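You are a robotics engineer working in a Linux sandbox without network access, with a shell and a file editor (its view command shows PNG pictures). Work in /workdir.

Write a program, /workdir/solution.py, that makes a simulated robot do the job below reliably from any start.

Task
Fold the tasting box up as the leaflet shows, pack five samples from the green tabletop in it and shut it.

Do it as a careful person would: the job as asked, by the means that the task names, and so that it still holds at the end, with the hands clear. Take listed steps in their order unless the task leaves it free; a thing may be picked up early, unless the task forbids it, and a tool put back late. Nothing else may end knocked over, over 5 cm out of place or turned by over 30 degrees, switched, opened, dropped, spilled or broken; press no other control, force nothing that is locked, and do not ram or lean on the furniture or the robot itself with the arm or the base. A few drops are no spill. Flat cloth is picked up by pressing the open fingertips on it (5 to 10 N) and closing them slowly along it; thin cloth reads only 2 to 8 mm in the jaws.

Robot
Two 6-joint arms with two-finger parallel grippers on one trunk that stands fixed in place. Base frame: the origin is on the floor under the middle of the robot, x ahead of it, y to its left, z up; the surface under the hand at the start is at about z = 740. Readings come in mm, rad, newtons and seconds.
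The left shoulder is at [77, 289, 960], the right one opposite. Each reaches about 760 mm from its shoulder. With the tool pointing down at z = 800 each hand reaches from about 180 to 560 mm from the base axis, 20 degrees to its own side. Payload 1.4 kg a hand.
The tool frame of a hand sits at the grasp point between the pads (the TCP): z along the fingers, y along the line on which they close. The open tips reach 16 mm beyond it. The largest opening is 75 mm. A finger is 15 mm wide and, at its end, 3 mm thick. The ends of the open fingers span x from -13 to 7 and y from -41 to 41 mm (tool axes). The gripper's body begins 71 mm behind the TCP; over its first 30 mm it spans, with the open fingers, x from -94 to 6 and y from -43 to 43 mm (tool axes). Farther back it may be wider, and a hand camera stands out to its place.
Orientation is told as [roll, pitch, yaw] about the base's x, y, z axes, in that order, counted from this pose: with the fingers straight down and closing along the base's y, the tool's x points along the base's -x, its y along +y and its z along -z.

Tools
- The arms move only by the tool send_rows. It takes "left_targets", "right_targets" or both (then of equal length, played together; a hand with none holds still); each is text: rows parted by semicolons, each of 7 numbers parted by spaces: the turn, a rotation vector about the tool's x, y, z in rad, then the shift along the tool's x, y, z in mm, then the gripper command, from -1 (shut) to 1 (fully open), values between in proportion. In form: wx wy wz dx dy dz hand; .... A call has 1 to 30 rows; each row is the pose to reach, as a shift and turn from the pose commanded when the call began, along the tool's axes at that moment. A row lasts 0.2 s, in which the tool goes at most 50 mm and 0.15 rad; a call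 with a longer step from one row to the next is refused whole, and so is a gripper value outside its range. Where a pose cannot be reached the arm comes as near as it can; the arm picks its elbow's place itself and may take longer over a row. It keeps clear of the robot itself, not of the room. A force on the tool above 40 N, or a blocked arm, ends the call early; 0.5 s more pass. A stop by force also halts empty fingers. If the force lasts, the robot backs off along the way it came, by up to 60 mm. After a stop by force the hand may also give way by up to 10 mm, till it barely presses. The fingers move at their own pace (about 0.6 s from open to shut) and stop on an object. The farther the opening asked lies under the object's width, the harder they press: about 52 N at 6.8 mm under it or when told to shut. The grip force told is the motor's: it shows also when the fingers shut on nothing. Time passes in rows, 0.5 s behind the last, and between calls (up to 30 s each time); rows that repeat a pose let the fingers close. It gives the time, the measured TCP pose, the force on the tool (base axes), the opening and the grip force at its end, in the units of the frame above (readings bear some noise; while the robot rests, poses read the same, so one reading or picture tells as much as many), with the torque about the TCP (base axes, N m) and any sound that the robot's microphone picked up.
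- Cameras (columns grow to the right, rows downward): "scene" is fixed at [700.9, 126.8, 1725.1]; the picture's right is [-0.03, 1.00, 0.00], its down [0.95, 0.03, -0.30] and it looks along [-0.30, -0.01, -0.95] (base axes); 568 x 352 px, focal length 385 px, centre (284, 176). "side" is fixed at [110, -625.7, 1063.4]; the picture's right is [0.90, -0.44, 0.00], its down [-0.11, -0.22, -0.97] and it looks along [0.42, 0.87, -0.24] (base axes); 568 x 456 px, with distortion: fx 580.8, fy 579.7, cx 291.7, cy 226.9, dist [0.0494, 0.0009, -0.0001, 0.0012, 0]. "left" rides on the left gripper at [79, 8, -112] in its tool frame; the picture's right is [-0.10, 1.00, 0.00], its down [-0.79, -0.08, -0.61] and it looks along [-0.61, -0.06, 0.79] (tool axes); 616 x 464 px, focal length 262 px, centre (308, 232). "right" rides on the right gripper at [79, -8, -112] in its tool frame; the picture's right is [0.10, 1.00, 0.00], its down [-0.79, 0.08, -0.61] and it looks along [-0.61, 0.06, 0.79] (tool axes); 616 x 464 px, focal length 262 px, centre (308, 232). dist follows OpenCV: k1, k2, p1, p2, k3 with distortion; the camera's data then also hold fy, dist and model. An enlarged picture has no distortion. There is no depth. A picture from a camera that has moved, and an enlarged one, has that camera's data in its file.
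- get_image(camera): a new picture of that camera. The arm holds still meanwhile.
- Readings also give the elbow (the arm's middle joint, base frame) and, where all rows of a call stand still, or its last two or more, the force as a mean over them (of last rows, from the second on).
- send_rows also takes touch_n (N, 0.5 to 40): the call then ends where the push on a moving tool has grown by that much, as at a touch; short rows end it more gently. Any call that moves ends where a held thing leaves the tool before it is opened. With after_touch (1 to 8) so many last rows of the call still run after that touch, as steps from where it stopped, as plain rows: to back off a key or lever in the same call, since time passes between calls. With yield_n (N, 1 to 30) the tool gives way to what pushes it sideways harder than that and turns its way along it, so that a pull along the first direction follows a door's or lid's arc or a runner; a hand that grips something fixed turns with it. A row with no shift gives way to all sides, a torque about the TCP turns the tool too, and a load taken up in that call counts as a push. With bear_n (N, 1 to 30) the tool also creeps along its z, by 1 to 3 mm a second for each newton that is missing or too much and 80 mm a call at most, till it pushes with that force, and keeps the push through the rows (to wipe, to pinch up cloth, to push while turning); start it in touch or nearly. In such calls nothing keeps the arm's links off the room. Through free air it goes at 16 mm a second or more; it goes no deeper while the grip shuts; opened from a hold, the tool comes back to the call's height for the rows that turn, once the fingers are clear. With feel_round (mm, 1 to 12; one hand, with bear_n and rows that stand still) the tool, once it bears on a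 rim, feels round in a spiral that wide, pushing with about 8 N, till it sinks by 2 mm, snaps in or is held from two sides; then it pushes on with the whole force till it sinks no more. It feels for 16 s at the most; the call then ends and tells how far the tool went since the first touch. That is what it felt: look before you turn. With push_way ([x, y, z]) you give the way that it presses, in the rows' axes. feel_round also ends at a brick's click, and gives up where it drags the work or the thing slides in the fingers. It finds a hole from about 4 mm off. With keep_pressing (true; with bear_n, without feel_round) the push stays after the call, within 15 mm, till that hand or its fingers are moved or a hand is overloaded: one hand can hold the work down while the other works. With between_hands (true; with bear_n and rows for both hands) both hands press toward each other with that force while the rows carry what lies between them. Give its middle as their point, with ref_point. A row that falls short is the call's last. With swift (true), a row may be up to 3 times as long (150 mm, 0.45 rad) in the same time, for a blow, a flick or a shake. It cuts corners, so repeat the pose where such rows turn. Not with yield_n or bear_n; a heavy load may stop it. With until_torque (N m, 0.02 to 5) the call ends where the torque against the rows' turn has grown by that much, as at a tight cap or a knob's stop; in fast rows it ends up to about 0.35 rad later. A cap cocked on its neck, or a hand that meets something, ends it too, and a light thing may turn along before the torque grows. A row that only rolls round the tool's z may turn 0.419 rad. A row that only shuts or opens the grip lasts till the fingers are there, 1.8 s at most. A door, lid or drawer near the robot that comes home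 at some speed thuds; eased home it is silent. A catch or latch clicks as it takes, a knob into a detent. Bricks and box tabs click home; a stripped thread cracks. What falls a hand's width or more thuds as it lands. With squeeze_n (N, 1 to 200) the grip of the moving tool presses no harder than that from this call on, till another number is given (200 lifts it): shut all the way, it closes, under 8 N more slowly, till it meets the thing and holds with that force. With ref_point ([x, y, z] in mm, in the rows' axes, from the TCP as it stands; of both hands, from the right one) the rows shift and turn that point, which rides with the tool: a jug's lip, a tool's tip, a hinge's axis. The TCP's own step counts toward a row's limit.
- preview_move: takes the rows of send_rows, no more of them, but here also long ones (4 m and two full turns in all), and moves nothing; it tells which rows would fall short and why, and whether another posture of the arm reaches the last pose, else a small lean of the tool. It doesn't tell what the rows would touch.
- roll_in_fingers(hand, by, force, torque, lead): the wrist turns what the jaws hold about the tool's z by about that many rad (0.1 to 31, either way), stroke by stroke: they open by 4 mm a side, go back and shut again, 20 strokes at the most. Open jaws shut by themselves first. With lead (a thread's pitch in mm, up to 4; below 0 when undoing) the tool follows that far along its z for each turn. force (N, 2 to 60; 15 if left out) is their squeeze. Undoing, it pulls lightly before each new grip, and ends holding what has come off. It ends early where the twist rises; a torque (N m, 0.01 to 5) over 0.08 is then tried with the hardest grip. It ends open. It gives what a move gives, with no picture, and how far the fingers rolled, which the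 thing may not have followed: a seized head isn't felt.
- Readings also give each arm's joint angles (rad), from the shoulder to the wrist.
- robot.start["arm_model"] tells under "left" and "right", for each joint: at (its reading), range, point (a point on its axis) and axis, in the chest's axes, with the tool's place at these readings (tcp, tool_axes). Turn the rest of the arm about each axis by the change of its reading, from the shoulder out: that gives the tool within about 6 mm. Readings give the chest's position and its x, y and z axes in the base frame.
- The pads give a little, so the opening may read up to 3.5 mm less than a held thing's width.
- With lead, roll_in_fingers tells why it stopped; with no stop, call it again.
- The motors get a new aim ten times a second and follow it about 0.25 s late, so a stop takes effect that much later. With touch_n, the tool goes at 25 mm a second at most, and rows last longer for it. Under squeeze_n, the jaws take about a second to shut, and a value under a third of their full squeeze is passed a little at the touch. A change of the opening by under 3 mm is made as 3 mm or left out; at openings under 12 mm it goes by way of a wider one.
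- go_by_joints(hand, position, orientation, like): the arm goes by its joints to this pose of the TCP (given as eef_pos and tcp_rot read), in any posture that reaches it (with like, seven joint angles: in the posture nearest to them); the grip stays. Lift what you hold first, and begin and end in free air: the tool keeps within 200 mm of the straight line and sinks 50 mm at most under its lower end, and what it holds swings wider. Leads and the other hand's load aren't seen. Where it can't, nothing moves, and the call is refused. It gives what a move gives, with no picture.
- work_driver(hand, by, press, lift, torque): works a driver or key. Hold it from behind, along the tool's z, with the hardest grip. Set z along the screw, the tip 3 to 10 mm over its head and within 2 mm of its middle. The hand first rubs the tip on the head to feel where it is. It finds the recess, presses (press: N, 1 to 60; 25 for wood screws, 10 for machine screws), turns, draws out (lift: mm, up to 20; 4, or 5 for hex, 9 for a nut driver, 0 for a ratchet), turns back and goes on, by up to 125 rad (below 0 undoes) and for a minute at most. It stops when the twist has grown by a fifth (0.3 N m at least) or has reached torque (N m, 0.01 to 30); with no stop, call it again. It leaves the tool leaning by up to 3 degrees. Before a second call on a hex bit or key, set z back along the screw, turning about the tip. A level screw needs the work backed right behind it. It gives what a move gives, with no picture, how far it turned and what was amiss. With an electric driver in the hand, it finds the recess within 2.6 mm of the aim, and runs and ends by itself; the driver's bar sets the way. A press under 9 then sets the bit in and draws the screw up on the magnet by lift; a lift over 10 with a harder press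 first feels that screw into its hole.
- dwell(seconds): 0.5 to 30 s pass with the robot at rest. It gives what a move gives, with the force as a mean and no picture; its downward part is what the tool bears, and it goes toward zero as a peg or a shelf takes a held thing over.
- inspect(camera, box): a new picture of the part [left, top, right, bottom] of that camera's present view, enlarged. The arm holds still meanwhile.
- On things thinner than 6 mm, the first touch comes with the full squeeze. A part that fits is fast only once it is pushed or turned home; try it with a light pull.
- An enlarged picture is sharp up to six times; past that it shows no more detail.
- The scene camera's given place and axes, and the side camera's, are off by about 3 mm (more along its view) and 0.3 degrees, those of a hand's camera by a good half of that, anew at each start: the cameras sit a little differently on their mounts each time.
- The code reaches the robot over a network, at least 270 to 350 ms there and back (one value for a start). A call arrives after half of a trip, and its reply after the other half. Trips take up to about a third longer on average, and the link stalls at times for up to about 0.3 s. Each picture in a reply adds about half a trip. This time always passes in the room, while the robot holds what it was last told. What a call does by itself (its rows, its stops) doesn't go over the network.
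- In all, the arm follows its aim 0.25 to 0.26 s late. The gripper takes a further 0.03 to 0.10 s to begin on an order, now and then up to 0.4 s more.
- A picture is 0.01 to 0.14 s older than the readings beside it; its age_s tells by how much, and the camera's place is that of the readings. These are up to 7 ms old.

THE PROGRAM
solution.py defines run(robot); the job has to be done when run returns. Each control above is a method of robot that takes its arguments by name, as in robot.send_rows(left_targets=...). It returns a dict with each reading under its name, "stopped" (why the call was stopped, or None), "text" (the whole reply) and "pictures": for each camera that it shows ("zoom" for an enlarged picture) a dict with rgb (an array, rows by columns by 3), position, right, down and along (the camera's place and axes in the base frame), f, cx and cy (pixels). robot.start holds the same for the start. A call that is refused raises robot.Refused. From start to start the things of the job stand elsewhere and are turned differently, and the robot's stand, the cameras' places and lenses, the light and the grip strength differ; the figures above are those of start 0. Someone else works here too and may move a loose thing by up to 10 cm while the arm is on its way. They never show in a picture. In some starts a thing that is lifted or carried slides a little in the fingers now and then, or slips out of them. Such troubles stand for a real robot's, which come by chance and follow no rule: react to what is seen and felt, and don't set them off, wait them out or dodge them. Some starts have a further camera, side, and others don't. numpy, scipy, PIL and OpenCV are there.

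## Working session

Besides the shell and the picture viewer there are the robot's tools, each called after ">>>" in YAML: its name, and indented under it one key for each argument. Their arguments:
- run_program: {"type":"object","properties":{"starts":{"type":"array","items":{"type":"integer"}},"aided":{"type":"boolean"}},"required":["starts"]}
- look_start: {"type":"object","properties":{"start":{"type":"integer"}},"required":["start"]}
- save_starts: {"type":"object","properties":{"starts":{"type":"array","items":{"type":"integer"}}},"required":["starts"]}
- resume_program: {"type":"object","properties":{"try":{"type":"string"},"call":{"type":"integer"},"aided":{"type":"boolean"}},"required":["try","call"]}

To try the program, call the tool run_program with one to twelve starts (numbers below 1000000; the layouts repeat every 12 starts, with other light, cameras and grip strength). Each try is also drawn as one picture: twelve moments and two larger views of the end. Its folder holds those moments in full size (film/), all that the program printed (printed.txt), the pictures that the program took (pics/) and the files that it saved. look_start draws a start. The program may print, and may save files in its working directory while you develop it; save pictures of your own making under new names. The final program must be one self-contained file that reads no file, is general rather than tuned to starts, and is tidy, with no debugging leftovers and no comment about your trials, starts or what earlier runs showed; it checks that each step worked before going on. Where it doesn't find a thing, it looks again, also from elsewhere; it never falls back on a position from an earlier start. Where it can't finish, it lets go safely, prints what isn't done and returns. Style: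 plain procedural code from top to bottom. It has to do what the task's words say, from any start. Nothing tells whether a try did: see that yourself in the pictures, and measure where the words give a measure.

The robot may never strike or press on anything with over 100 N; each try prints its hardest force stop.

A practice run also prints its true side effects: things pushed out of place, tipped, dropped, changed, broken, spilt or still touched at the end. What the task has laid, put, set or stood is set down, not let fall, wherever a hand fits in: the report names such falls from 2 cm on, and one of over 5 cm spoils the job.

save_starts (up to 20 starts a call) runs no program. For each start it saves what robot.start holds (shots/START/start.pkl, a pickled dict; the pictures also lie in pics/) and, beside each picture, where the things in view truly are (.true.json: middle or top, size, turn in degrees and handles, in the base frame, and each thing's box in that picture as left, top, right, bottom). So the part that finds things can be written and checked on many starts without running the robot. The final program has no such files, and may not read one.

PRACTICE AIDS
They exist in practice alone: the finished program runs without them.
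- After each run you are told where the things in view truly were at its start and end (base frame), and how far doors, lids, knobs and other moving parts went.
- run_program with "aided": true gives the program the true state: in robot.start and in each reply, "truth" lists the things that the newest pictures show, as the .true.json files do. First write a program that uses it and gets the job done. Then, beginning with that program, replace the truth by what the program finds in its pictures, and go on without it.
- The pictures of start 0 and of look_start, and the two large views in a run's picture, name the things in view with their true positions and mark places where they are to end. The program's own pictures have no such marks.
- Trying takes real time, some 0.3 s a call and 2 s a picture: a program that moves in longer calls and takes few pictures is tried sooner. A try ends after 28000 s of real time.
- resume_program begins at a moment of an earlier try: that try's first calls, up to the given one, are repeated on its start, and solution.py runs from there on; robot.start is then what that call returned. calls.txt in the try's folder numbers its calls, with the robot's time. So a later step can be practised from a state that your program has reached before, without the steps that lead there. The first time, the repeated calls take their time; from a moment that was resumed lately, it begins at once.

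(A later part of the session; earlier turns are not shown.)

```bash
cd /workdir && cat dev/final/f_fold.py
```

```text
# ---------------------------------------------------------------- steps 2 to 5: sides, ears, front wall

def let_go():
    """Drops what is queued, stops pushing, opens the jaws and draws the hands up, clear of the work and each other."""
    for hand, arm in S.arm.items():
        if arm.rows:
            forget_rows(hand)
    for hand in (R, L):
        for aside in (0, 0, 25, 40):
            arm = S.arm[hand]
            try:
                if hand == R and S.picked is not None:
                    put_back()
                if hand == R and S.grip is not None:
                    release_tray()
                elif tip_height(here(hand)) < 170 or arm.width < 10 or aside:
                    glide(hand, shift(0, aside * SIGN[hand], 0) @ arm.aim, rows=2)
                    wait(hand, 3, min(75, opening(hand) + (22 if hand == L or S.locked else 60)))
                    if reachable(hand, arm.aim @ shift(0, 0, -45), 0):
                        glide(hand, arm.aim @ shift(0, 0, -45), 15)
                    rise(hand, 110)
                play(200)
                break
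            except Halted:
                forget_rows(hand)
                S.grip = None if hand == R else S.grip


def persist(what, is_done, action, tries=4):
    """Repeats an action till it has worked."""
    for _ in range(tries):
        if is_done():
            return
        try:
            action()
        except Halted as why:
            print(f'{what}: {why}; looking again')
            let_go()
            look(unsure=S.doubt)
    if not is_done():
        raise Stuck(what)


def pinch(hand):
    wait(hand, 4, 0)
    play(200)
    if not holds_card(hand):
        raise Halted('the card was missed')


def side(s):
    return END[s] + ' side'


def astride(s, x, z, lean=0, width=75, box=None):
    """The left hand's jaws across side s: the inner fingertip x outside the crease, the tool leaning inward."""
    return tool((s * (SIDE_U + x), 10, z), -90, (-s * lean, 0), fingertip(-s, width), frame_of(box or S.box))


def side_spread(s):
    """How far out from its crease the side's edge stands."""
    angle = np.radians(S.box[side(s)])
    return SIDE_HEIGHT * np.cos(angle) + CARD / 2 * np.sin(angle)


def stands_safe(box, spare=0):
    """Whether the blank's centre of gravity lies well within the tabletop."""
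    return over_table(0, 65, box) > 34 + 4 * spare


def can_raise(s, box, spare=0):
    """Whether the side is in reach with its crease on the table; a flat one's edge must not lie along the table's edge."""
    on_the_brink = box[side(s)] < 15 and -8 - spare < over_table(s * 147, 10, box) < 14 + spare
    return (stands_safe(box, spare) and over_table(s * SIDE_U, 10, box) > spare - 4 and not on_the_brink
            and all(reachable(L, astride(s, *how, box), 0.02 + spare / 70 + 0.13 * (how[2] > 0))
                    for how in ((-17, 0, -2, 75), (-17, 66, 0, 75), (-17, 0, 27, 50), (-48, 0, 25, 24))))


def ear_grip(s, e, angle, box=None):
    """The left hand's pinch, from above, on an ear that is turned in by this angle."""
    frame = frame_of(box or S.box)
    reach, z, yaw = (30, 22, 90 * e) if s == NEAR else (44, 27, -90 * e)
    return (turn_about(apply(frame, (s * SIDE_U, e * EAR_V, 0)), Z, s * e * angle)
            @ tool((s * SIDE_U, e * (EAR_V + reach), z), yaw, at=(0, 0, 16), frame=frame))


def rock_side(s):
    """Catches the side's edge on one pad while the other fingertip presses the floor, and rocks the hand inward."""
    depth = min(30, 68 - side_spread(s))
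    width = depth + side_spread(s) + 7
    overhang = -over_table(s * (SIDE_U + width - depth), 10)
    on_table = overhang < 5
    lean = -12 if overhang > 14 and reachable(L, astride(s, -depth, 0, -14), 0.05) else -2 if on_table else -5

    def pressing(T, inner, outer):
        return sum(wrench(T, -force * Z, apply(T, fingertip(k, width))) for k, force in ((-s, inner), (s, outer * on_table)))

    glide(L, astride(s, -depth, 40, lean, width), 20, width=width)
    glide(L, astride(s, -depth, 12, lean, width), 10)
    wait(L, 2)
    glide(L, astride(s, -depth, 3, lean, width), 3)
    glide(L, push=pressing(S.arm[L].aim, 4, 3))
    wait(L, 1)
    play()
    width -= 7
    T = astride(s, -depth, 0, lean, width)
    glide(L, T, 3, push=pressing(T, 18, 5), width=0)
    wait(L, 6)
    play(14)
    x = stance(s)[0]
    most = next((lean for lean in range(37, 19, -2) if reachable(L, astride(s, x, 0, lean, 50), 0.14)), 19)
    for lean in np.linspace(lean + 12, most, 4):
        width, slant, force = opening(L) - 2, np.radians(max(0, lean - 20) * 0.7), np.interp(lean, (20, 50), (19, 11))
        glide(L, astride(s, x, 0, lean, width), 10, 0.028, force * way(s * np.sin(slant), 0, -np.cos(slant)),
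              at=fingertip(-s, width))
        play()
        if S.reply['left_grasp_force'] < 2 or opening(L) < 30:
            break
    glide(L, push=-6 * Z, at=fingertip(-s, width))
    width = min(75, opening(L) + 14)
    glide(L, astride(s, x, 3, lean, width), rows=3, width=width, at=fingertip(-s, width))
    glide(L, astride(s, x, 8), 8, width=75)


def crease_side(s, further):
    """Pulls the half-raised side over toward the fingertip that presses the floor, and holds it there to set."""
    depth, inner = min(SIDE_HEIGHT - 5, 75 - side_spread(s)), fingertip(-s, 75)
    glide(L, astride(s, 9 - depth, 65), 20, width=75)
    wait(L, 1)
    glide(L, astride(s, 9 - depth, 14), 10)
    glide(L, astride(s, -2 - depth, 11), 4)
    wait(L, 1)
    glide(L, astride(s, -2 - depth, 3), 3)
    glide(L, push=-16 * Z, at=inner, rows=2)
    wait(L, 1)
    play()
    x = stance(s)[0]
    widths = np.linspace(70, np.clip(-x / 1.33 - 6, 22, 30) - further, 11)
    for lean, width in zip((2, 4, 7, 11, 15, 19, 22, 25, 25, 25, 25), widths):
        glide(L, astride(s, x, 1, lean, width), 10, 0.1, -16 * Z, width, 2, fingertip(-s, width))
    wait(L, 3)
    play(200)
    dwell(10)
    leave_side(s, x, 1, 25, widths[-1])


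def leave_side(s, x, z, lean, width):
    """From this stance, opens the jaws and stands the hand up about the inner fingertip, which keeps the blank in place."""
    for lean, width in np.linspace((lean, width), (0, 75), 6)[1:]:
        glide(L, astride(s, x, z, lean, width), 15, push=-5 * Z, width=width, at=fingertip(-s, width))
    glide(L, astride(s, x, z + 7), rows=2)
    glide(L, astride(s, x + 6, max(z, 66)), 20)


def stance(s):
    """How the left hand stands across a side: its inner fingertip's x and z, its lean and its opening."""
    T = inv(frame_of(S.box)) @ here(L)
    u, _, z = apply(T, fingertip(-s, opening(L)))
    return s * u - SIDE_U, max(z, 1), np.degrees(np.arcsin(s * T[0, 2])), opening(L)


def raise_side(s):
    """Works on a side, with a look before each stroke, till it stands up by itself.

    The far one has to stand the steeper, since no hand holds it while the front wall is rolled over its ear."""
    name, creases = side(s), 0
    S.doubt = (name,)
    for _ in range(14):
        travel(L, astride(s, -20, 66), 66, 75)
        moved = look(L, unsure=S.doubt)
        S.set[name] = creases > 0 and S.box[name] > (77.5 if s == FAR and creases < 5 else 73)
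        if moved > 25 or S.set[name] or not can_raise(s, S.box, -2):
            return
        try:
            if S.box[name] < 42:
                rock_side(s)
                S.box[name] += 12
            else:
                crease_side(s, min(6, 3.5 * creases - 3.5) if creases else 0)
                creases, S.box[name] = creases + 1, 80
        except Halted as why:
            print(f'raising the {name}: {why}; looking again')
            forget_rows(L)
            leave_side(s, *stance(s))


def is_up(s):
    return S.set.get(side(s), False) and S.box[side(s)] > 60


def side_grip(s, v=0, lean=0, box=None):
    return tool((s * SIDE_U, v, 15), -90, (0, lean), frame=frame_of(box or S.box))


def take_side(s, v=0, lean=0):
    """The left hand pinches a raised side from above."""
    travel(L, hovering(L, side_grip(s, v, lean), way(s * 6, 0, 55)), 70, 50)
    if look(L) > 15:
        raise Halted('the box has moved')
    glide(L, hovering(L, side_grip(s, v, lean), way(s * 6, 0, 55)))
    glide(L, shift(way(s * 6, 0, 0)) @ side_grip(s, v, lean), 15)
    glide(L, side_grip(s, v, lean), rows=3, width=0)
    pinch(L)


def best_place(suits, handiest):
    """The place nearest to the handiest one (x, y, yaw) at which the box has room and that suits with the most to spare."""
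    x, y, yaw = handiest
    offsets = sorted(block(range(-30, 80, 5), range(-40, 100, 10), (0, 6, -6) if yaw > 30 else [0]).tolist(),
                     key=lambda by: np.linalg.norm(np.multiply(by, (1, 0.5, 3))))
    places = [{**S.box, 'x': x + dx, 'y': y + dy, 'yaw': yaw + turn} for dx, dy, turn in offsets]
    rooms = [room_around(box) * stands_safe(box) for box in places]
    for least, spare in ((26, 7), (14, 4), (5, 2), (2, 0)):
        for box, room in zip(places, rooms):
            if room > least and suits(box, spare):
                return box
    raise Stuck('no room for the box on the table')


def route(goal):
    """A place on the way to the goal, by which the box keeps clearest of other things."""
    def between(a, b, part):
        return {**a, **{key: a[key] + (b[key] - a[key]) * part for key in PLACE}}

    def room(via):
        return min(room_around(between(a, b, part)) for a, b in ((S.box, via), (via, goal)) for part in (0.2, 0.4, 0.6, 0.8))

    return max([between(S.box, goal, 0.5), {**S.box, 'y': goal['y']}, {**goal, 'y': S.box['y']},
                {**S.box, 'y': goal['y'], 'yaw': goal['yaw']}], key=lambda via: min(room(via), 20))


def slide(goal):
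    """Presses the box's floor with the shut fingers and slides it to the goal, without turning it."""
    def on_floor(box, z=3):
        return tool((-20, 35, z), -90, (-lean, lean / 2), frame=frame_of(box))

    S.doubt, via = (), route(goal)
    lean = lean_to_reach(L, lambda lean: tool((-20, 35, 70), -90, (-lean, lean / 2)))
    travel(L, on_floor(S.box, 70), 70, 0)
    if look(L) > 15:
        return
    glide(L, on_floor(S.box, 14), 15)
    glide(L, on_floor(S.box), 4)
    glide(L, push=-8 * Z, rows=2)
    for box in (via, goal):
        ahead = on_floor(box)[:3, 3] - S.arm[L].aim[:3, 3]
        push = 5 * ahead / (np.linalg.norm(ahead) + 2) - 8 * Z
        glide(L, push=push, rows=2)
        glide(L, on_floor(box), 10, push=push)
    wait(L, 2)
    glide(L, rows=2)
    rise(L, 70)
    S.box.update({key: goal[key] for key in PLACE})
    look(L)


def carry(goal, s):
    """Moves the box to the goal by a raised side."""
    S.doubt, via = (), route(goal)
    take_side(s)
    for box in (S.box, via, goal):
        glide(L, shift(0, 0, 4) @ side_grip(s, box=box), 15, 0.06)
    glide(L, side_grip(s, box=goal), 4)
    wait(L, 2)
    wait(L, 3, 40)
    rise(L, 75)
    S.box.update({key: goal[key] for key in PLACE})
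    look(L)


def move_box(goal):
    """Carries the box by the raised side that is best in reach, or else slides it."""
    def spare(s):
        return min(joints_for(L, shift(0, 0, up) @ side_grip(s, box=box))[1] for box in (S.box, goal) for up in (0, 55))

    sides = [s for s in END if is_up(s) and spare(s) > 0.03]
    if sides:
        carry(goal, max(sides, key=spare))
    else:
        slide({**goal, 'yaw': S.box['yaw']})


def is_near(goal, mm, degrees):
    return distance(S.box, goal) < mm and abs(S.box['yaw'] - goal['yaw']) < degrees


def work_on_sides():
    down = [s for s in (FAR, NEAR) if not is_up(s)]
    ready = [s for s in down if can_raise(s, S.box)]
    if ready:
        raise_side(max(ready, key=lambda s: S.box[side(s)] > 8))
    elif len(down) == 1:
        move_box(best_place(lambda box, spare: can_raise(down[0], box, spare), (395, 160, 0)))
    else:
        slide(best_place(lambda box, spare: can_raise(FAR, box, spare), (395, 160, S.box['yaw'])))


def raise_sides():
    persist('raising the sides', lambda: is_up(NEAR) and is_up(FAR), work_on_sides, 20)


def is_handy(box, spare=0):
    """Whether the ears and the front wall can be folded with the box at this place."""
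    return over_table(-75, -168, box) > 2 + spare / 2 and reachable(L, ear_grip(FAR, -1, 24, box), 0.03 + spare / 100)


def bring_to_work_place():
    goal = best_place(is_handy, (395, 160, 0))
    persist('moving the box', lambda: is_near(goal, 14, 5) and is_handy(S.box), lambda: move_box(goal))


def ear(s, e):
    return f"{END[s]} {'front' if e < 0 else 'back'} ear"


def press_strip(s):
    """The right hand presses the inner wall's strip, at this end, to the table."""
    point, yaw, lean = ((78, -168), 20, (3, -32)) if s == FAR else ((-75, -168), 135, (-15, -38))
    lean = next(((lean[0] - more, lean[1]) for more in range(0, 40, 3)
                 if reachable(R, tool((*point, 40), yaw, (lean[0] - more, lean[1])))), lean)
    travel(R, tool((*point, 40), yaw, lean), 70, 0)
    glide(R, tool((*point, 14), yaw, lean), 15)
    settle(R)
    glide(R, tool((*point, 3), yaw, lean), 5)
    glide(R, push=-12 * Z, rows=3)


def turn_ear(s, e):
    """The left hand pinches an ear from above and turns it in about its upright crease, far enough for it to stay."""
    def turned(angle):
        return ear_grip(s, e, angle)

    name, S.doubt, top = ear(s, e), (ear(s, e),), 148 if s == NEAR else 141
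    first = next((a for a in range(int(np.clip(S.box[name], 0, 60)), 63, 3) if reachable(L, turned(a), 0.04)), 24)
    out = way(s * (7 + 0.4 * max(0, first - S.box[name])), 0, 0)
    travel(L, hovering(L, turned(first), out + 55 * Z), 75, 56)
    if look(L) > 15:
        raise Halted('the box has moved')
    glide(L, hovering(L, turned(first), out + 55 * Z))
    glide(L, shift(out) @ turned(first), 15)
    glide(L, turned(first), rows=3, width=0)
    pinch(L)
    for angle in np.linspace(first, top, 11)[1:]:
        glide(L, turned(angle))
    wait(L, 3)
    dwell(8 if e > 0 else 1)
    held = holds_card(L)
    for angle in np.linspace(top, 85, 5)[1:]:
        glide(L, turned(angle))
    wait(L, 1)
    wait(L, 3, 30)
    rise(L, 78)
    S.box[name] = 80 if held else 35


def work_on_ears():
    bring_to_work_place()
    holder = None
    for s, e in ((NEAR, -1), (NEAR, 1), (FAR, 1), (FAR, -1)):
        if S.box[ear(s, e)] < 60:
            if holder != (NEAR if (s, e) == (FAR, -1) else FAR):
                holder = NEAR if (s, e) == (FAR, -1) else FAR
                glide(R, rows=2)
                play()
                press_strip(holder)
                play()
            turn_ear(s, e)
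    glide(R, rows=2)
    play()
    travel(R, tool((0, -230, 110), 0, (-15, -25)), 70, 75)
    look(L, unsure=EARS)


EARS = [ear(s, e) for s in END for e in (-1, 1)]


def turn_ears_in():
    persist('turning the ears in', lambda: min(S.box[name] for name in EARS) > 60, work_on_ears)


def raise_front():
    """The left hand tips the blank up so that a right finger gets under the front strip, which it then swings up."""
    def under(v, z, u=35):
        return tool((u, v, z), 0, (-back, -45), fingertip(-1, 75))

    S.doubt = ('front',)
    take_side(NEAR, 42, 23)
    S.box['x'] += max(0, 8 - over_table(-SIDE_U, 42))
    back = lean_to_reach(R, lambda lean: tool((35, -68, 74), 0, (-lean, -45), fingertip(-1, 75)))
    grip = side_grip(NEAR, 42, 23)
    glide(L, shift(way(24, 0, 100)) @ grip, 15)
    travel(R, under(-255, 60, 5), 70, 75)
    together()
    glide(R, under(-215, 40, 5), 20)
    glide(R, under(-195, 32, 5), 12)
    glide(R, under(-165, 32, 5), 12)
    wait(R, 1)
    together()
    glide(L, grip, rows=12)
    glide(R, under(-150, 32), rows=12)
    glide(L, push=-15 * Z, rows=2)
    together()
    for angle in np.radians((45, 60, 75, 90)):
        normal = np.array([0, np.sin(angle), np.cos(angle)])
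        _, v, z = (0, -WALL_V, 1.5) + 72 * np.array([0, -np.cos(angle), np.sin(angle)]) - 1.5 * normal
        glide(R, under(v, z), 8, push=way(*3 * normal), at=fingertip(-1, 75))
    wait(R, 2)
    for v, z in ((-120, 62), (-185, 55), (-225, 75)):
        glide(R, under(v, z), 14)
    wait(R, 2)
    S.box['front'] = 40
    look(R, unsure=S.doubt)


def on_front(z, yaw=0, v=-73, lean=0, at=TIP):
    """The right hand at the front wall, over the far tab."""
    back = lean_to_reach(R, lambda back: tool((35, -68, 60), 0, (-back, 0)), 13)
    return tool((35, v, z), yaw, (-back, lean), at)


def stroke(finger, v, z, lean, width, inward=0, up=0):
    """Moves the leading (1) or trailing (-1) right fingertip across the front wall, with a force."""
    at = fingertip(finger, width)
    glide(R, on_front(z, 0, v, lean, at), 7, push=way(0, inward, up), width=width, at=at)
    wait(R, int(v > -100))


def roll_front():
    """A right finger rolls the strip over the ears and down inside, while the left hand holds the near side upright.

    A strip that has been rolled before bends too easily to stand the wall up, so the trailing finger does that."""
    if not (S.arm[L].width == 0 and holds_card(L)):
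        take_side(NEAR, 42, 23)
    grip, start = inv(frame_of(S.box)) @ S.arm[L].aim, S.box['y']
    while S.box['y'] > 70 and room_around({**S.box, **FRONT_SHAPES[3], 'y': S.box['y'] - 5}, 32) > 18:
        S.box['y'] -= 5
    if S.box['y'] < start:
        glide(L, shift(0, 0, 3) @ S.arm[L].aim, rows=2)
        glide(L, shift(0, 0, 3) @ frame_of(S.box) @ grip, 12)
    glide(L, frame_of(S.box) @ grip, push=-15 * Z, rows=3)
    travel(R, tool((35, -190, 66), 0, (-13, -32), fingertip(1, 16)), 80, 16)
    together()
    look(R, unsure=S.doubt)
    if S.box['top'] + S.box['inner'] < 20:
        for stage in ((-185, 58, -32, 16), (-158, 56, -32, 16), (-135, 68, -30, 34, 1, 1), (-108, 80, -28, 56, 1.5, 0.5),
                      (-82, 86, -25, 56, 3), (-62, 84, -22, 56, 3, -2), (-47, 74, -16, 56, 2, -5), (-40, 60, -8, 60, 0, -7)):
            stroke(1, *stage)
        presses = [(-40, 42, -3, 60, -1, -force) for force in (9, 15, 20, 24)]
    else:
        for stage in ((-200, 44, -44, 50), (-140, 36, -44, 50), (-81, 37, -44, 50, 4), (-81, 36, -30, 44, 4, -2),
                      (-81, 36, -16, 41, 4, -4)):
            stroke(-1, *stage)
        presses = [(-42, 38, -3, 39, 2, -force) for force in (7, 12, 16, 20, 24)]
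    for press in presses:
        stroke(1, *press)
        play()
        if apply(inv(frame_of(S.box)) @ here(R), fingertip(1, opening(R)))[2] < 42:
            return
    raise Halted('the inner wall does not go down')


def undeterred(action):
    """After a stop, takes the action up again without letting go, as long as the right jaws keep the wall from springing back."""
    for _ in range(3):
        try:
            return action()
        except Halted as why:
            _, v, z = apply(inv(frame_of(S.box)) @ here(R), TIP)
            if not (holds_card(L) and -88 < v < -56 and z < 48):
                raise
            print(f'folding the front wall: {why}; going on')
            forget_rows(R)
            glide(L, push=-15 * Z, rows=3)
    action()


def clasp_front():
    """The right jaws close round the front wall and the inner one."""
    for stage in ((-45, 30, 0, 46, 0, -9), (-51, 20, 0, 35, 0, -7), (-56, 14, 0, 27, 0, -5)):
        if stage[3] < opening(R):
            stroke(1, *stage)
    glide(R, on_front(16), 3, width=0)
    wait(R, 4)
    play(200)


def lead_tabs_in():
    """Pinches the doubled wall, which sets the tabs over their slots, and pushes down while the pinch slackens and slips."""
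    wait(R, 3, 22)
    glide(R, on_front(28), 8)
    wait(R, 2)
    wait(R, 4, 0)
    play(200)
    glide(R, on_front(18), 2, push=-22 * Z, rows=6)
    for squeeze in (32, 24, 17, 12):
        wait(R, 5)
        play(squeeze)
        if 'click' in S.heard or tip_height(here(R)) < -5:
            break
    glide(R, on_front(12), rows=3)


def press_tabs_home():
    glide(R, on_front(68, 70), width=0)
    settle(R)
    for z, force in ((54, 4), (52, 16), (51, 23)):
        if 'click' not in S.heard:
            glide(R, on_front(z, 70), 2, push=-force * Z, rows=2)
            wait(R, 3)
            play()
    glide(R, on_front(68, 70), 8, rows=3)


def work_on_front():
    if S.box['front'] < 22:
        return raise_front()
    S.heard, S.doubt = '', ('front',)
    if S.box['front'] < 75:
        roll_front()
        undeterred(clasp_front)
        if not 6 < opening(R) < 14:
            raise Halted('the inner wall was missed')
        S.box.update(FRONT_SHAPES[-1])
    else:
        travel(R, on_front(70), 70, 36)
        look(R, unsure=S.doubt)
        if S.box['front'] < 75:
            return
        glide(R, on_front(28), 10)
    for _ in range(4):
        if 'click' not in S.heard:
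            undeterred(lead_tabs_in)
    wait(R, 3, 30)
    glide(R, on_front(72), 15)
    if 'click' not in S.heard:
        look(R, unsure=S.doubt)
        if S.box['front'] < 75:
            return
        press_tabs_home()
    if 'click' in S.heard:
        S.locked = {'front': 90, 'top': 83, 'inner': 97, **{name: 90 for s in END for name in (side(s), ear(s, -1))}}
        S.box.update(S.locked)
    travel(R, tool((30, -170, 110), 0, (-15, -25)), 80, 30)
    together()
    glide(L, rows=2)
    wait(L, 3, 30)
    rise(L, 80)
    look(L, R, unsure=() if S.locked else S.doubt)


def fold_front():
    persist('folding the front wall', lambda: S.locked, work_on_front, 12)
```

```bash
cd /workdir && ls runs 2>/dev/null | tail -20; ls | head -80; cat vb.sh; cat dev/v.py; cat dev/z_dev.py
```

```text
070_start220
070_start221
070_start222
070_start223
071_start223
072_start223
073_start223
074_start224
074_start225
074_start226
074_start227
074_start228
074_start229
074_start230
074_start231
074_start232
074_start233
074_start234
074_start235
closing_ok.py
__pycache__
b.sh
d12.sh
dev
f.sh
lv.sh
mm.sh
pics
rk.py
runs
shots
solution.py
st.py
start0
vb.sh
#!/bin/bash
# vb.sh RUN from to : compact verbose log between call numbers
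awk -v a=$2 -v b=$3 '{ if (match($0,/#[0-9]+/)) n=substr($0,RSTART+1,RLENGTH-1)+0; if (n>=a && n<=b) print }' /workdir/runs/$1/verb.txt | sed -E 's/^ *[0-9]+ +//; s/\| TRUE \[\(\[([0-9-]+)\.0, ([0-9-]+)\.0, [0-9]+\.0\], ([0-9-]+)\.0, ([0-9.-]+)\)\]/|\1,\2,\3/; s/ +/ /g; s/\[ /[/g; s/\.0 / /g; s/the force on the tool passed its limit.*/FORCE/' | cut -c1-${W:-170}
exec(open('/workdir/dev/fin.py').read())
import os
# v.py RUN n1 n2 ...: logged views with the fitted outline (from the next look)
g=runlog(sys.argv[1])['log']; ims=[]
for n in map(int,sys.argv[2:]):
    i=[k for k,e in enumerate(g) if e['n']==n][0]; e=g[i]; v=view_of(e)
    box=next((x['box'] for x in g[i:i+4] if 'box' in x), e['view']['box'])
    I=shown(v,BOX,box) if box else shown(v); C=classes(v)
    cv2.putText(I,str(n),(5,20),0,.6,(0,255,255),2)
    ims.append(cv2.resize(I,(560,380))); 
    if os.environ.get('C'): ims.append(cv2.resize(C,(560,380)))
while len(ims)%3 and len(ims)>3: ims.append(ims[0]*0)
cv2.imwrite('/tmp/m.png',np.vstack([np.hstack(ims[i:i+3]) for i in range(0,len(ims),3)])[...,::-1])
# ================================================================ DEV ONLY
import pickle, copy, time, glob, os, traceback
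np.set_printoptions(precision=1, suppress=True, linewidth=200)
LOG, SNAP, VERB = [], [], []
def say(*a):
    VERB.append('%4.0f ' % S.reply['t'] + ' '.join(map(str, a)))
def fmt(b):
    return ' '.join('%s=%.0f' % (''.join(w[0] for w in k.split()) if ' ' in k else k, v) for k, v in b.items() if abs(v) > 0.5 or k in PLACE)
def state():
    return copy.deepcopy({k: v for k, v in vars(S).items() if k not in ('robot', 'reply', 'overview')})
class Spy:
    def __init__(s, robot): s.r, s.n, s.start, s.Refused = robot, 0, robot.start, robot.Refused
    def __getattr__(s, name):
        def call(**k):
            r = getattr(s.r, name)(**k); s.n += 1
            LOG.append(dict(n=s.n, call=name, r={a: b for a, b in r.items() if a not in ('pictures', 'text')},
                            arm={h: (a.command.copy(), a.aim.copy(), a.slip.copy(), a.push.copy()) for h, a in S.arm.items()}))
            if r.get('pictures'): S.__dict__['_pic'] = list(r['pictures'].values())[0]
            extra = {a: r[a] for a in r if a not in s.start and 'mean' not in a and 'allow' not in a and 'so far' not in a and a not in ('truth', 'taken') and 'times;' not in a}
            if extra or r.get('stopped'): say('#%d' % s.n, name, 'STOP %s' % r['stopped'] if r.get('stopped') else '', extra)
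            return r
        return call
def wrap(name, after=None, before=None):
    if name not in globals(): return
    f = globals()[name]
    def g(*a, **k):
        if before: before(*a, **k)
        r = f(*a, **k)
        if after: after(r, *a, **k)
        return r
    globals()[name] = g
def _took(v, camera, *a, **k):
    p = S.__dict__.pop('_pic')
    if not DRY: LOG[-1]['view'] = dict(cam=camera, png=cv2.imencode('.png', p['rgb'])[1], pic={a: b for a, b in p.items() if a != 'rgb'}, camera=v.camera, cast=S.lens[camera].cast,
                           clear=np.packbits(v.clear > 0), box=dict(getattr(S, 'box', {})))
    v.n = S.robot.n
wrap('take', _took)
def _fitted(r, hand, sightings):
    LOG[-1]['sightings'] = (hand, list(sightings), r)
wrap('fit_errors', _fitted)
def _calibrated(r, hand):
    e = [x for x in LOG if 'sightings' in x][-1]['sightings']
    say('cal', hand, r, len(e[1]), e[2][1]); say('   ', e[2][0])
wrap('calibrate', _calibrated)
def _looked(r, *hands, **k):
    LOG[-1]['box'] = dict(S.box)
    say('#%d' % S.robot.n, 'look', *[h[0] for h in hands], 'moved %.0f:' % r, fmt(S.box), truth())
wrap('look', _looked)
def truth():
    t = S.reply.get('truth') or []
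    s = ' '.join('%s=%.0f' % (''.join(w[0] for w in x['name'][12:].replace('left', 'near').replace('right', 'far').split()), x['now']) for x in t if abs(x.get('now', 0)) > 1)
    if 'pack' in STEP: s = str([(*[int(c) for c in x['centre']], int(x['yaw'])) for x in t if x['name'] == 'sample'])
    return '| TRUE %s %s' % ([(x['centre'], x['yaw'], x.get('tilt')) for x in t if x['name'] == 'tasting box'], s) if t else ''
def where(h):
    B = frame_of(S.box); a = apply(inv(B) @ here(h), TIP)
    return '%s%s e%s F%s w%.1f N%.0f' % (h[0], a.round().astype(int), (a - apply(inv(B) @ S.arm[h].aim, TIP)).round().astype(int), np.round(S.reply[h + '_wrist_force']).astype(int), opening(h), S.reply[h + '_grasp_force'])
def _play(*a, **k):
    global _hands
    _hands = [h for h in SIGN if S.arm[h].rows]
def _played(r, *a, **k):
    import sys
    f = sys._getframe(2)
    while f.f_code.co_name in ('g', 'dwell', 'take', 'look'): f = f.f_back
    if _hands and hasattr(S, 'set') and f.f_code.co_name not in ('calibrate', 'find_blank'): say('  #%d' % S.robot.n, f.f_code.co_name, *[where(h) for h in _hands], truth())
wrap('play', _played, _play)
wrap('look_at_sample', lambda r, a: say('#%d' % S.robot.n, 'sample', fmt(a), truth()))
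wrap('find_samples', lambda r, *a: say('samples', [[round(a[k]) for k in PLACE] for a in S.samples]))
wrap('find_blank', lambda r: say('blank', fmt(r)))
wrap('best_place', lambda r, *a: say('place', fmt(r), 'room %.0f' % room_around(r)))
wrap('survey', lambda r, v: say('table edge', S.table[:, 0, 0].min(), 'left', S.table[:, 0, 1].max()))
wrap('box_has_moved', lambda r: r and say('BOX HAS MOVED'))
wrap('spot_stray', lambda r, v: say('#%d' % S.robot.n, 'in tray', bool(r), [r and fmt(r)], truth()))
wrap('note_stray', lambda r, a: say('stray', 'to pick' if a in S.samples else 'ACCEPTED'))
wrap('drag_way', lambda r, a: say('drag way', r))
wrap('sweep', lambda r, *v: say('swept', v))
_glide = glide
def glide(hand, T=None, *a, **k):
    try: return _glide(hand, T, *a, **k)
    except Halted:
        import sys
        f = sys._getframe(1); A = S.arm[hand].aim if T is None else T
        say('UNREACHABLE', hand, f.f_code.co_name, f.f_lineno, f.f_back.f_code.co_name, f.f_back.f_lineno, apply(A, TIP).round(), joints_for(hand, A)); raise
def dump():
    pickle.dump(dict(log=LOG, snap=SNAP), open('log.pkl', 'wb')); open('verb.txt', 'w').write('\n'.join(VERB) + '\n')
DRY = False
def checkpoint(tag):
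    play(); SNAP.append(dict(tag=tag, n=S.robot.n, t=S.reply['t'], state=state())); say('==== #%d' % S.robot.n, tag)
def restore(robot):
    """in a resumed try: the state saved by an earlier try at this very moment"""
    key = (round(robot.start['t'], 1), robot.start['left_eef_pos'], robot.start['right_eef_pos'])
    for f in sorted(glob.glob('/workdir/runs/*/snaps.pkl'), reverse=True):
        for c in pickle.load(open(f, 'rb')):
            if abs(c['t'] - key[0]) < 4 and np.abs(np.subtract(c['at'], key[1:])).max() < 1.5:
                vars(S).update({'locked': {}, 'picked': None, **c['state']}); S.robot, S.reply = Spy(robot), robot.start; S.robot.n = c['n']
                print('restored', f.split('/')[-2], c['tag']); return c['tag']
    raise Exception('no checkpoint at %s' % (key,))
FIRST, LAST, STEP = None, None, ''
def run(robot):
    global STEP
    t0 = time.time(); steps_ = [f.__name__ for _, f in STEPS]; times = []
    try:
        if robot.start['t'] > 1: k = steps_.index(restore(robot))
        else: begin(Spy(robot)); note_lenses(robot.start['pictures']); k = 0
        for STEP in steps_[k:]:
            if STEP != steps_[0]: checkpoint(STEP); SNAP[-1]['at'] = (S.reply['left_eef_pos'], S.reply['right_eef_pos']); times.append('%s#%d' % (''.join(w[0] for w in STEP.split('_')), S.robot.n))
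            if STEP == LAST: break
            if STEP == 'raise_back_wall' and not S.locked: S.locked = {'front': 90, 'top': 83, 'inner': 97, **{name: 90 for s in END for name in (side(s), ear(s, -1))}}; S.box.update(S.locked)
            do(globals().get('dry_' + STEP) if DRY and 'dry_' + STEP in globals() else globals()[STEP])
        else: STEP = 'END'
        play(); print('reached', STEP, *times, 'wall %.0f' % (time.time() - t0))
    except Stuck as why:
        print('STUCK in', STEP, why, *times); say('STUCK', why); let_go()
    except Exception:
        print('CRASH in', STEP, *times, traceback.format_exc()[-700:])
    finally:
        if not DRY: dump(); pickle.dump([c for c in SNAP if 'at' in c], open('snaps.pkl', 'wb'))
def dry_get_ready():
    S.box, S.set, S.doubt, S.locked, S.packed = find_blank(), {}, (), {}, []; survey(S.overview); find_samples(5)
```

```bash
cd /workdir && W=200 ./vb.sh 074_start225 305 365; echo; for s in 224 226 227 228 229 230; do grep -A60 'fold_wings_and_flap' runs/074_start$s/verb.txt | grep -E "look" | sed -E 's/.*look/look/; s/(ns|fs|nfe|ffe|nbe|fbe|front|top|inner)=[0-9]+ //g' | head -12 | tail -6; echo; done
```

```text
#305 look_at_tray r[-40 -78 16] e[2 -5 2] F[-11 -4 3] w8.5 N59 
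#306 look moved 6: front=90 top=83 inner=97 lid=2 ns=90 nfe=90 nbe=88 fs=90 ffe=90 fbe=84 x=426 y=118 yaw=56 tip=37 
#307 look_at_tray l[127 269 7] e[-1 2 0] F[0 1 3] w61.6 N0 r[-43 -74 13] e[2 -5 2] F[-11 -2 2] w8.5 N59 
#309 look l moved 1: front=90 top=83 inner=97 lid=-2 ns=90 nfe=90 nbe=88 fs=90 ffe=90 fbe=82 x=425 y=119 yaw=56 tip=39 
#310 settle l[127 268 -2] e[-1 1 1] F[0 0 4] w61.6 N0 
#311 pinch l[120 226 -3] e[0 0 -1] F[-2 1 1] w2 N59 
#313 raise_back l[123 56 153] e[3 -1 3] F[-18 4 0] w2.3 N60 r[-44 -69 14] e[0 0 3] F[9 -3 4] w8.6 N59 
#316 look_at_tray l[215 317 194] e[-1 -6 -1] F[-5 -6 -4] w75 N0 r[-43 -72 15] e[1 -2 4] F[5 4 0] w8.5 N59 
#317 look moved 1: front=90 top=83 inner=97 back=47 lid=-5 ns=90 nfe=90 nbe=88 fs=90 ffe=90 fbe=82 x=425 y=120 yaw=55 
==== #317 fold_wings_and_flap
#318 look_at_tray r[-46 -74 14] e[0 -4 3] F[-7 -3 4] w8.5 N59 
#319 look moved 4: front=90 top=83 inner=97 back=47 lid=-5 ns=90 nfe=90 nbe=88 fs=90 ffe=90 fbe=82 fw=-1 x=427 y=117 yaw=55 tip=13 
#320 look_at_tray l[129 216 127] e[1 0 -6] F[-1 2 3] w62 N0 r[-43 -72 13] e[0 -4 3] F[-7 -5 4] w8.5 N59 
#322 look l moved 0: front=90 top=83 inner=97 back=48 lid=-5 ns=90 nfe=90 nbe=88 fs=90 ffe=90 fbe=82 fw=-1 x=427 y=118 yaw=55 tip=12 
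#323 settle l[131 214 129] e[3 -1 -5] F[-2 0 0] w62 N0 
#324 settle l[127 215 136] e[-1 0 2] F[0 2 -2] w62 N0 
#325 pinch l[116 184 107] e[-4 0 1] F[0 2 2] w2 N59 
#326 fold_panel l[70 180 119] e[2 4 4] F[4 1 3] w2.2 N60 
#329 look_at_tray l[209 331 195] e[0 1 0] F[-5 -4 -3] w74.8 N0 r[-39 -69 16] e[5 -1 5] F[6 4 0] w8.5 N59 
#330 look moved 6: front=90 top=83 inner=97 back=43 lid=-5 ns=90 nfe=90 nbe=88 fs=90 ffe=90 fbe=82 fw=90 x=425 y=123 yaw=56 
#331 look_at_tray r[-50 -76 14] e[0 -5 3] F[-11 -4 3] w8.5 N59 
#332 look moved 7: front=90 top=83 inner=97 back=47 lid=-5 ns=90 nfe=90 nbe=88 fs=90 ffe=90 fbe=82 fw=90 x=427 y=116 yaw=55 tip=29 
#334 look_at_tray l[-127 195 153] e[0 -4 1] F[3 -5 3] w61.8 N0 r[-41 -71 11] e[2 -4 3] F[-9 -3 2] w8.5 N59 
#336 look l moved 2: front=90 top=83 inner=97 back=47 lid=-5 ns=90 nfe=90 nbe=88 nw=4 fs=90 ffe=90 fbe=82 fw=90 x=427 y=118 yaw=55 tip=30 
#337 settle l[-125 213 135] e[1 -2 1] F[3 -4 4] w61.8 N0 
#338 pinch l[-121 181 107] e[1 -3 1] F[-2 2 2] w2 N59 
#339 fold_panel l[-67 178 113] e[-2 2 -2] F[4 -4 3] w2.3 N59 
#342 look_at_tray l[218 335 193] e[4 7 -2] F[0 1 3] w74.5 N0 r[-43 -69 15] e[2 -1 5] F[6 3 0] w8.5 N59 
#343 look moved 4: front=90 top=83 inner=97 back=38 lid=-5 ns=90 nfe=90 nbe=88 nw=81 fs=90 ffe=90 fbe=82 fw=90 x=424 y=121 yaw=56 
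place front=90 top=83 inner=97 back=38 lid=-5 ns=90 nfe=90 nbe=88 nw=81 fs=90 ffe=90 fbe=82 fw=90 x=420 y=80 yaw=0 room 113
#344 look_at_tray r[-39 -73 15] e[8 -1 6] F[1 -1 7] w8.5 N59 
#345 look moved 7: front=90 top=83 inner=97 back=42 lid=-5 flap=-3 ns=90 nfe=90 nbe=88 nw=82 fs=90 ffe=90 fbe=82 fw=91 x=425 y=75 yaw=-0 
#346 look_at_tray l[39 271 151] e[-1 0 -1] F[0 0 2] w61.5 N0 r[-44 -67 15] e[8 0 6] F[1 -2 7] w8.5 N60 
#348 look l moved 0: front=90 top=83 inner=97 back=42 lid=-5 flap=-6 ns=90 nfe=90 nbe=88 nw=82 fs=90 ffe=90 fbe=82 fw=91 x=425 y=75 yaw=-0 
#349 settle l[40 277 148] e[0 4 -1] F[-7 -7 0] w61.5 N0 
#350 settle l[39 272 150] e[-1 -1 0] F[6 7 0] w61.5 N0 
#351 pinch l[52 232 128] e[0 -7 -1] F[6 7 0] w2.3 N59 
#352 fold_panel l[54 203 130] e[2 -16 -1] F[-8 4 1] w6.1 N59 
#354 look_at_tray l[-143 403 191] e[6 -1 -4] F[3 4 1] w74.3 N0 r[-44 -66 15] e[7 1 6] F[0 -2 7] w8.5 N59 
#355 look moved 2: front=90 top=83 inner=97 back=38 lid=-5 flap=50 ns=90 nfe=90 nbe=87 nw=89 fs=90 ffe=90 fbe=82 fw=91 x=425 y=77 yaw=-1 
#356 checkpoint r[-44 -71 75] e[6 -1 -3] F[-1 0 -2] w35.5 N0 
==== #356 pack_samples
#357 come_to_rest r[-133 -564 196] e[-2 -3 1] F[0 1 -3] w74.5 N0 
#358 look moved 3: front=90 top=83 inner=97 back=27 lid=-5 flap=54 ns=90 nfe=90 nbe=88 nw=95 fs=90 ffe=90 fbe=82 fw=91 x=427 y=80 yaw=-2 
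samples [[571, -232, -2], [616, -241, 3], [429, -177, 18], [328, -153, -4], [500, -177, -8]]
#360 come_to_rest r[-93 -235 53] e[-1 0 0] F[0 -1 2] w54.5 N0 
#361 look moved 0: front=90 top=83 inner=97 back=27 lid=-5 flap=54 ns=90 nfe=90 nbe=88 nw=95 fs=90 ffe=90 fbe=82 fw=91 x=427 y=80 yaw=-1 
#362 sample x=328 y=-150 yaw=-7 
#363 settle r[-94 -230 37] e[-1 2 1] F[0 -2 4] w54.5 N0 
#364 pack_one r[-94 -232 9] e[-1 0 1] F[0 -1 5] w24.6 N23 
#365 holds_sample r[51 4 90] e[-3 2 -5] F[-9 -8 -3] w24.6 N23 

look_at_tray r[-45 -73  11] e[ 1 -3  2] F[-7 -3  3] w8.6 N54 
look moved 4: back=43 lid=-4 nw=-2 fw=89 x=436 y=111 yaw=59 tip=34 
look_at_tray l[-128  207  144] e[-1 -1  0] F[ 3 -6  4] w62.3 N0 r[-41 -72   9] e[ 2 -3  1] F[-11  -2   2] w8.6 N55 
look l moved 3: back=46 lid=-4 nw=4 fw=89 x=437 y=109 yaw=60 tip=31 
look_at_tray l[241 325 197] e[1 2 2] F[5 6 2] w74.8 N0 r[-39 -66  12] e[3 1 5] F[7 4 1] w8.6 N55 
look moved 7: back=40 lid=-4 nw=79 fw=90 x=433 y=114 yaw=60 

look_at_tray r[-44 -74  16] e[ 2 -3  5] F[-8 -3  3] w8.5 N57 
look moved 3: back=42 lid=-5 fw=89 x=438 y=119 yaw=55 tip=35 
look_at_tray l[-126  209  142] e[ 1 -2  0] F[ 4 -5  3] w61.9 N0 r[-38 -74  16] e[ 4 -4  5] F[-11  -4   2] w8.5 N57 
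look l moved 1: back=43 lid=-5 nw=1 fw=88 x=440 y=120 yaw=55 tip=34 
look_at_tray l[203 342 195] e[0 4 0] F[6 4 2] w75.1 N0 r[-39 -70  17] e[5 1 6] F[ 6  4 -1] w8.5 N57 
look moved 3: back=40 lid=-5 nw=86 fw=91 x=439 y=123 yaw=56 

look_at_tray r[-47 -76  13] e[-1 -4  4] F[-10  -4   3] w8.6 N56 
look moved 4: back=43 lid=-2 nw=4 fw=92 x=436 y=111 yaw=59 tip=29 
look_at_tray l[-128  203  148] e[-1  0  0] F[ 3 -6  3] w62.0 N0 r[-43 -76  13] e[ 0 -6  4] F[-10  -3   2] w8.6 N56 
look l moved 2: back=46 lid=-2 nw=8 fw=91 x=438 y=110 yaw=58 tip=27 
look_at_tray l[234 327 197] e[ 2 -1  2] F[-1  1  3] w74.9 N0 r[-38 -69  13] e[3 0 5] F[ 4  2 -2] w8.6 N56 
look moved 5: back=42 lid=-2 nw=90 fw=88 x=437 y=115 yaw=59 

look_at_tray r[-47 -74  15] e[ 2 -3  5] F[-6 -4  4] w8.5 N52 
look moved 3: back=43 lid=-1 nw=7 fw=89 x=421 y=120 yaw=55 tip=29 
look_at_tray l[-126  199  152] e[ 0  0 -1] F[ 4 -5  4] w61.9 N0 r[-43 -71  13] e[ 2 -1  4] F[-10  -4   3] w8.5 N52 
look l moved 2: back=43 lid=-1 fw=89 x=420 y=121 yaw=55 tip=29 
look_at_tray l[213 324 193] e[-1  3 -2] F[0 0 2] w75.1 N0 r[-41 -66  16] e[5 5 6] F[6 4 0] w8.5 N52 
look moved 7: back=43 lid=-1 nw=90 fw=92 x=415 y=126 yaw=55 

look_at_tray r[-44 -73  14] e[ 1 -3  3] F[-8 -3  2] w8.5 N52 
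look moved 3: back=42 lid=-2 nw=3 fw=92 x=422 y=118 yaw=61 tip=29 
look_at_tray l[-131  203  146] e[-4 -1 -2] F[ 4 -5  3] w62.5 N0 r[-40 -77  17] e[ 1 -6  5] F[-10  -4   3] w8.5 N52 
look l moved 1: back=44 lid=-2 nw=1 fw=90 x=423 y=117 yaw=61 tip=28 
look_at_tray l[249 302 195] e[1 1 0] F[1 0 3] w75.0 N0 r[-39 -71  16] e[2 0 4] F[7 5 0] w8.5 N52 
look moved 2: back=43 lid=-2 nw=95 fw=89 x=423 y=119 yaw=61 

look_at_tray r[-43 -77  18] e[ 4 -3  6] F[-11  -4   2] w8.6 N54 
look moved 3: back=41 lid=-2 nw=1 fw=90 x=432 y=112 yaw=60 tip=33 
look_at_tray l[-127  210  144] e[-1  0  2] F[ 4 -6  3] w61.6 N0 r[-42 -75  16] e[ 4 -3  6] F[-11  -4   2] w8.6 N55 
look l moved 3: back=39 lid=-2 nw=2 fw=91 x=429 y=114 yaw=59 tip=36 
look_at_tray l[236 315 195] e[-2  0  0] F[4 5 2] w75.0 N0 r[-39 -73  17] e[6 1 4] F[ 7  4 -1] w8.6 N53 
look moved 2: back=38 lid=-2 nw=91 fw=91 x=429 y=116 yaw=60 
```

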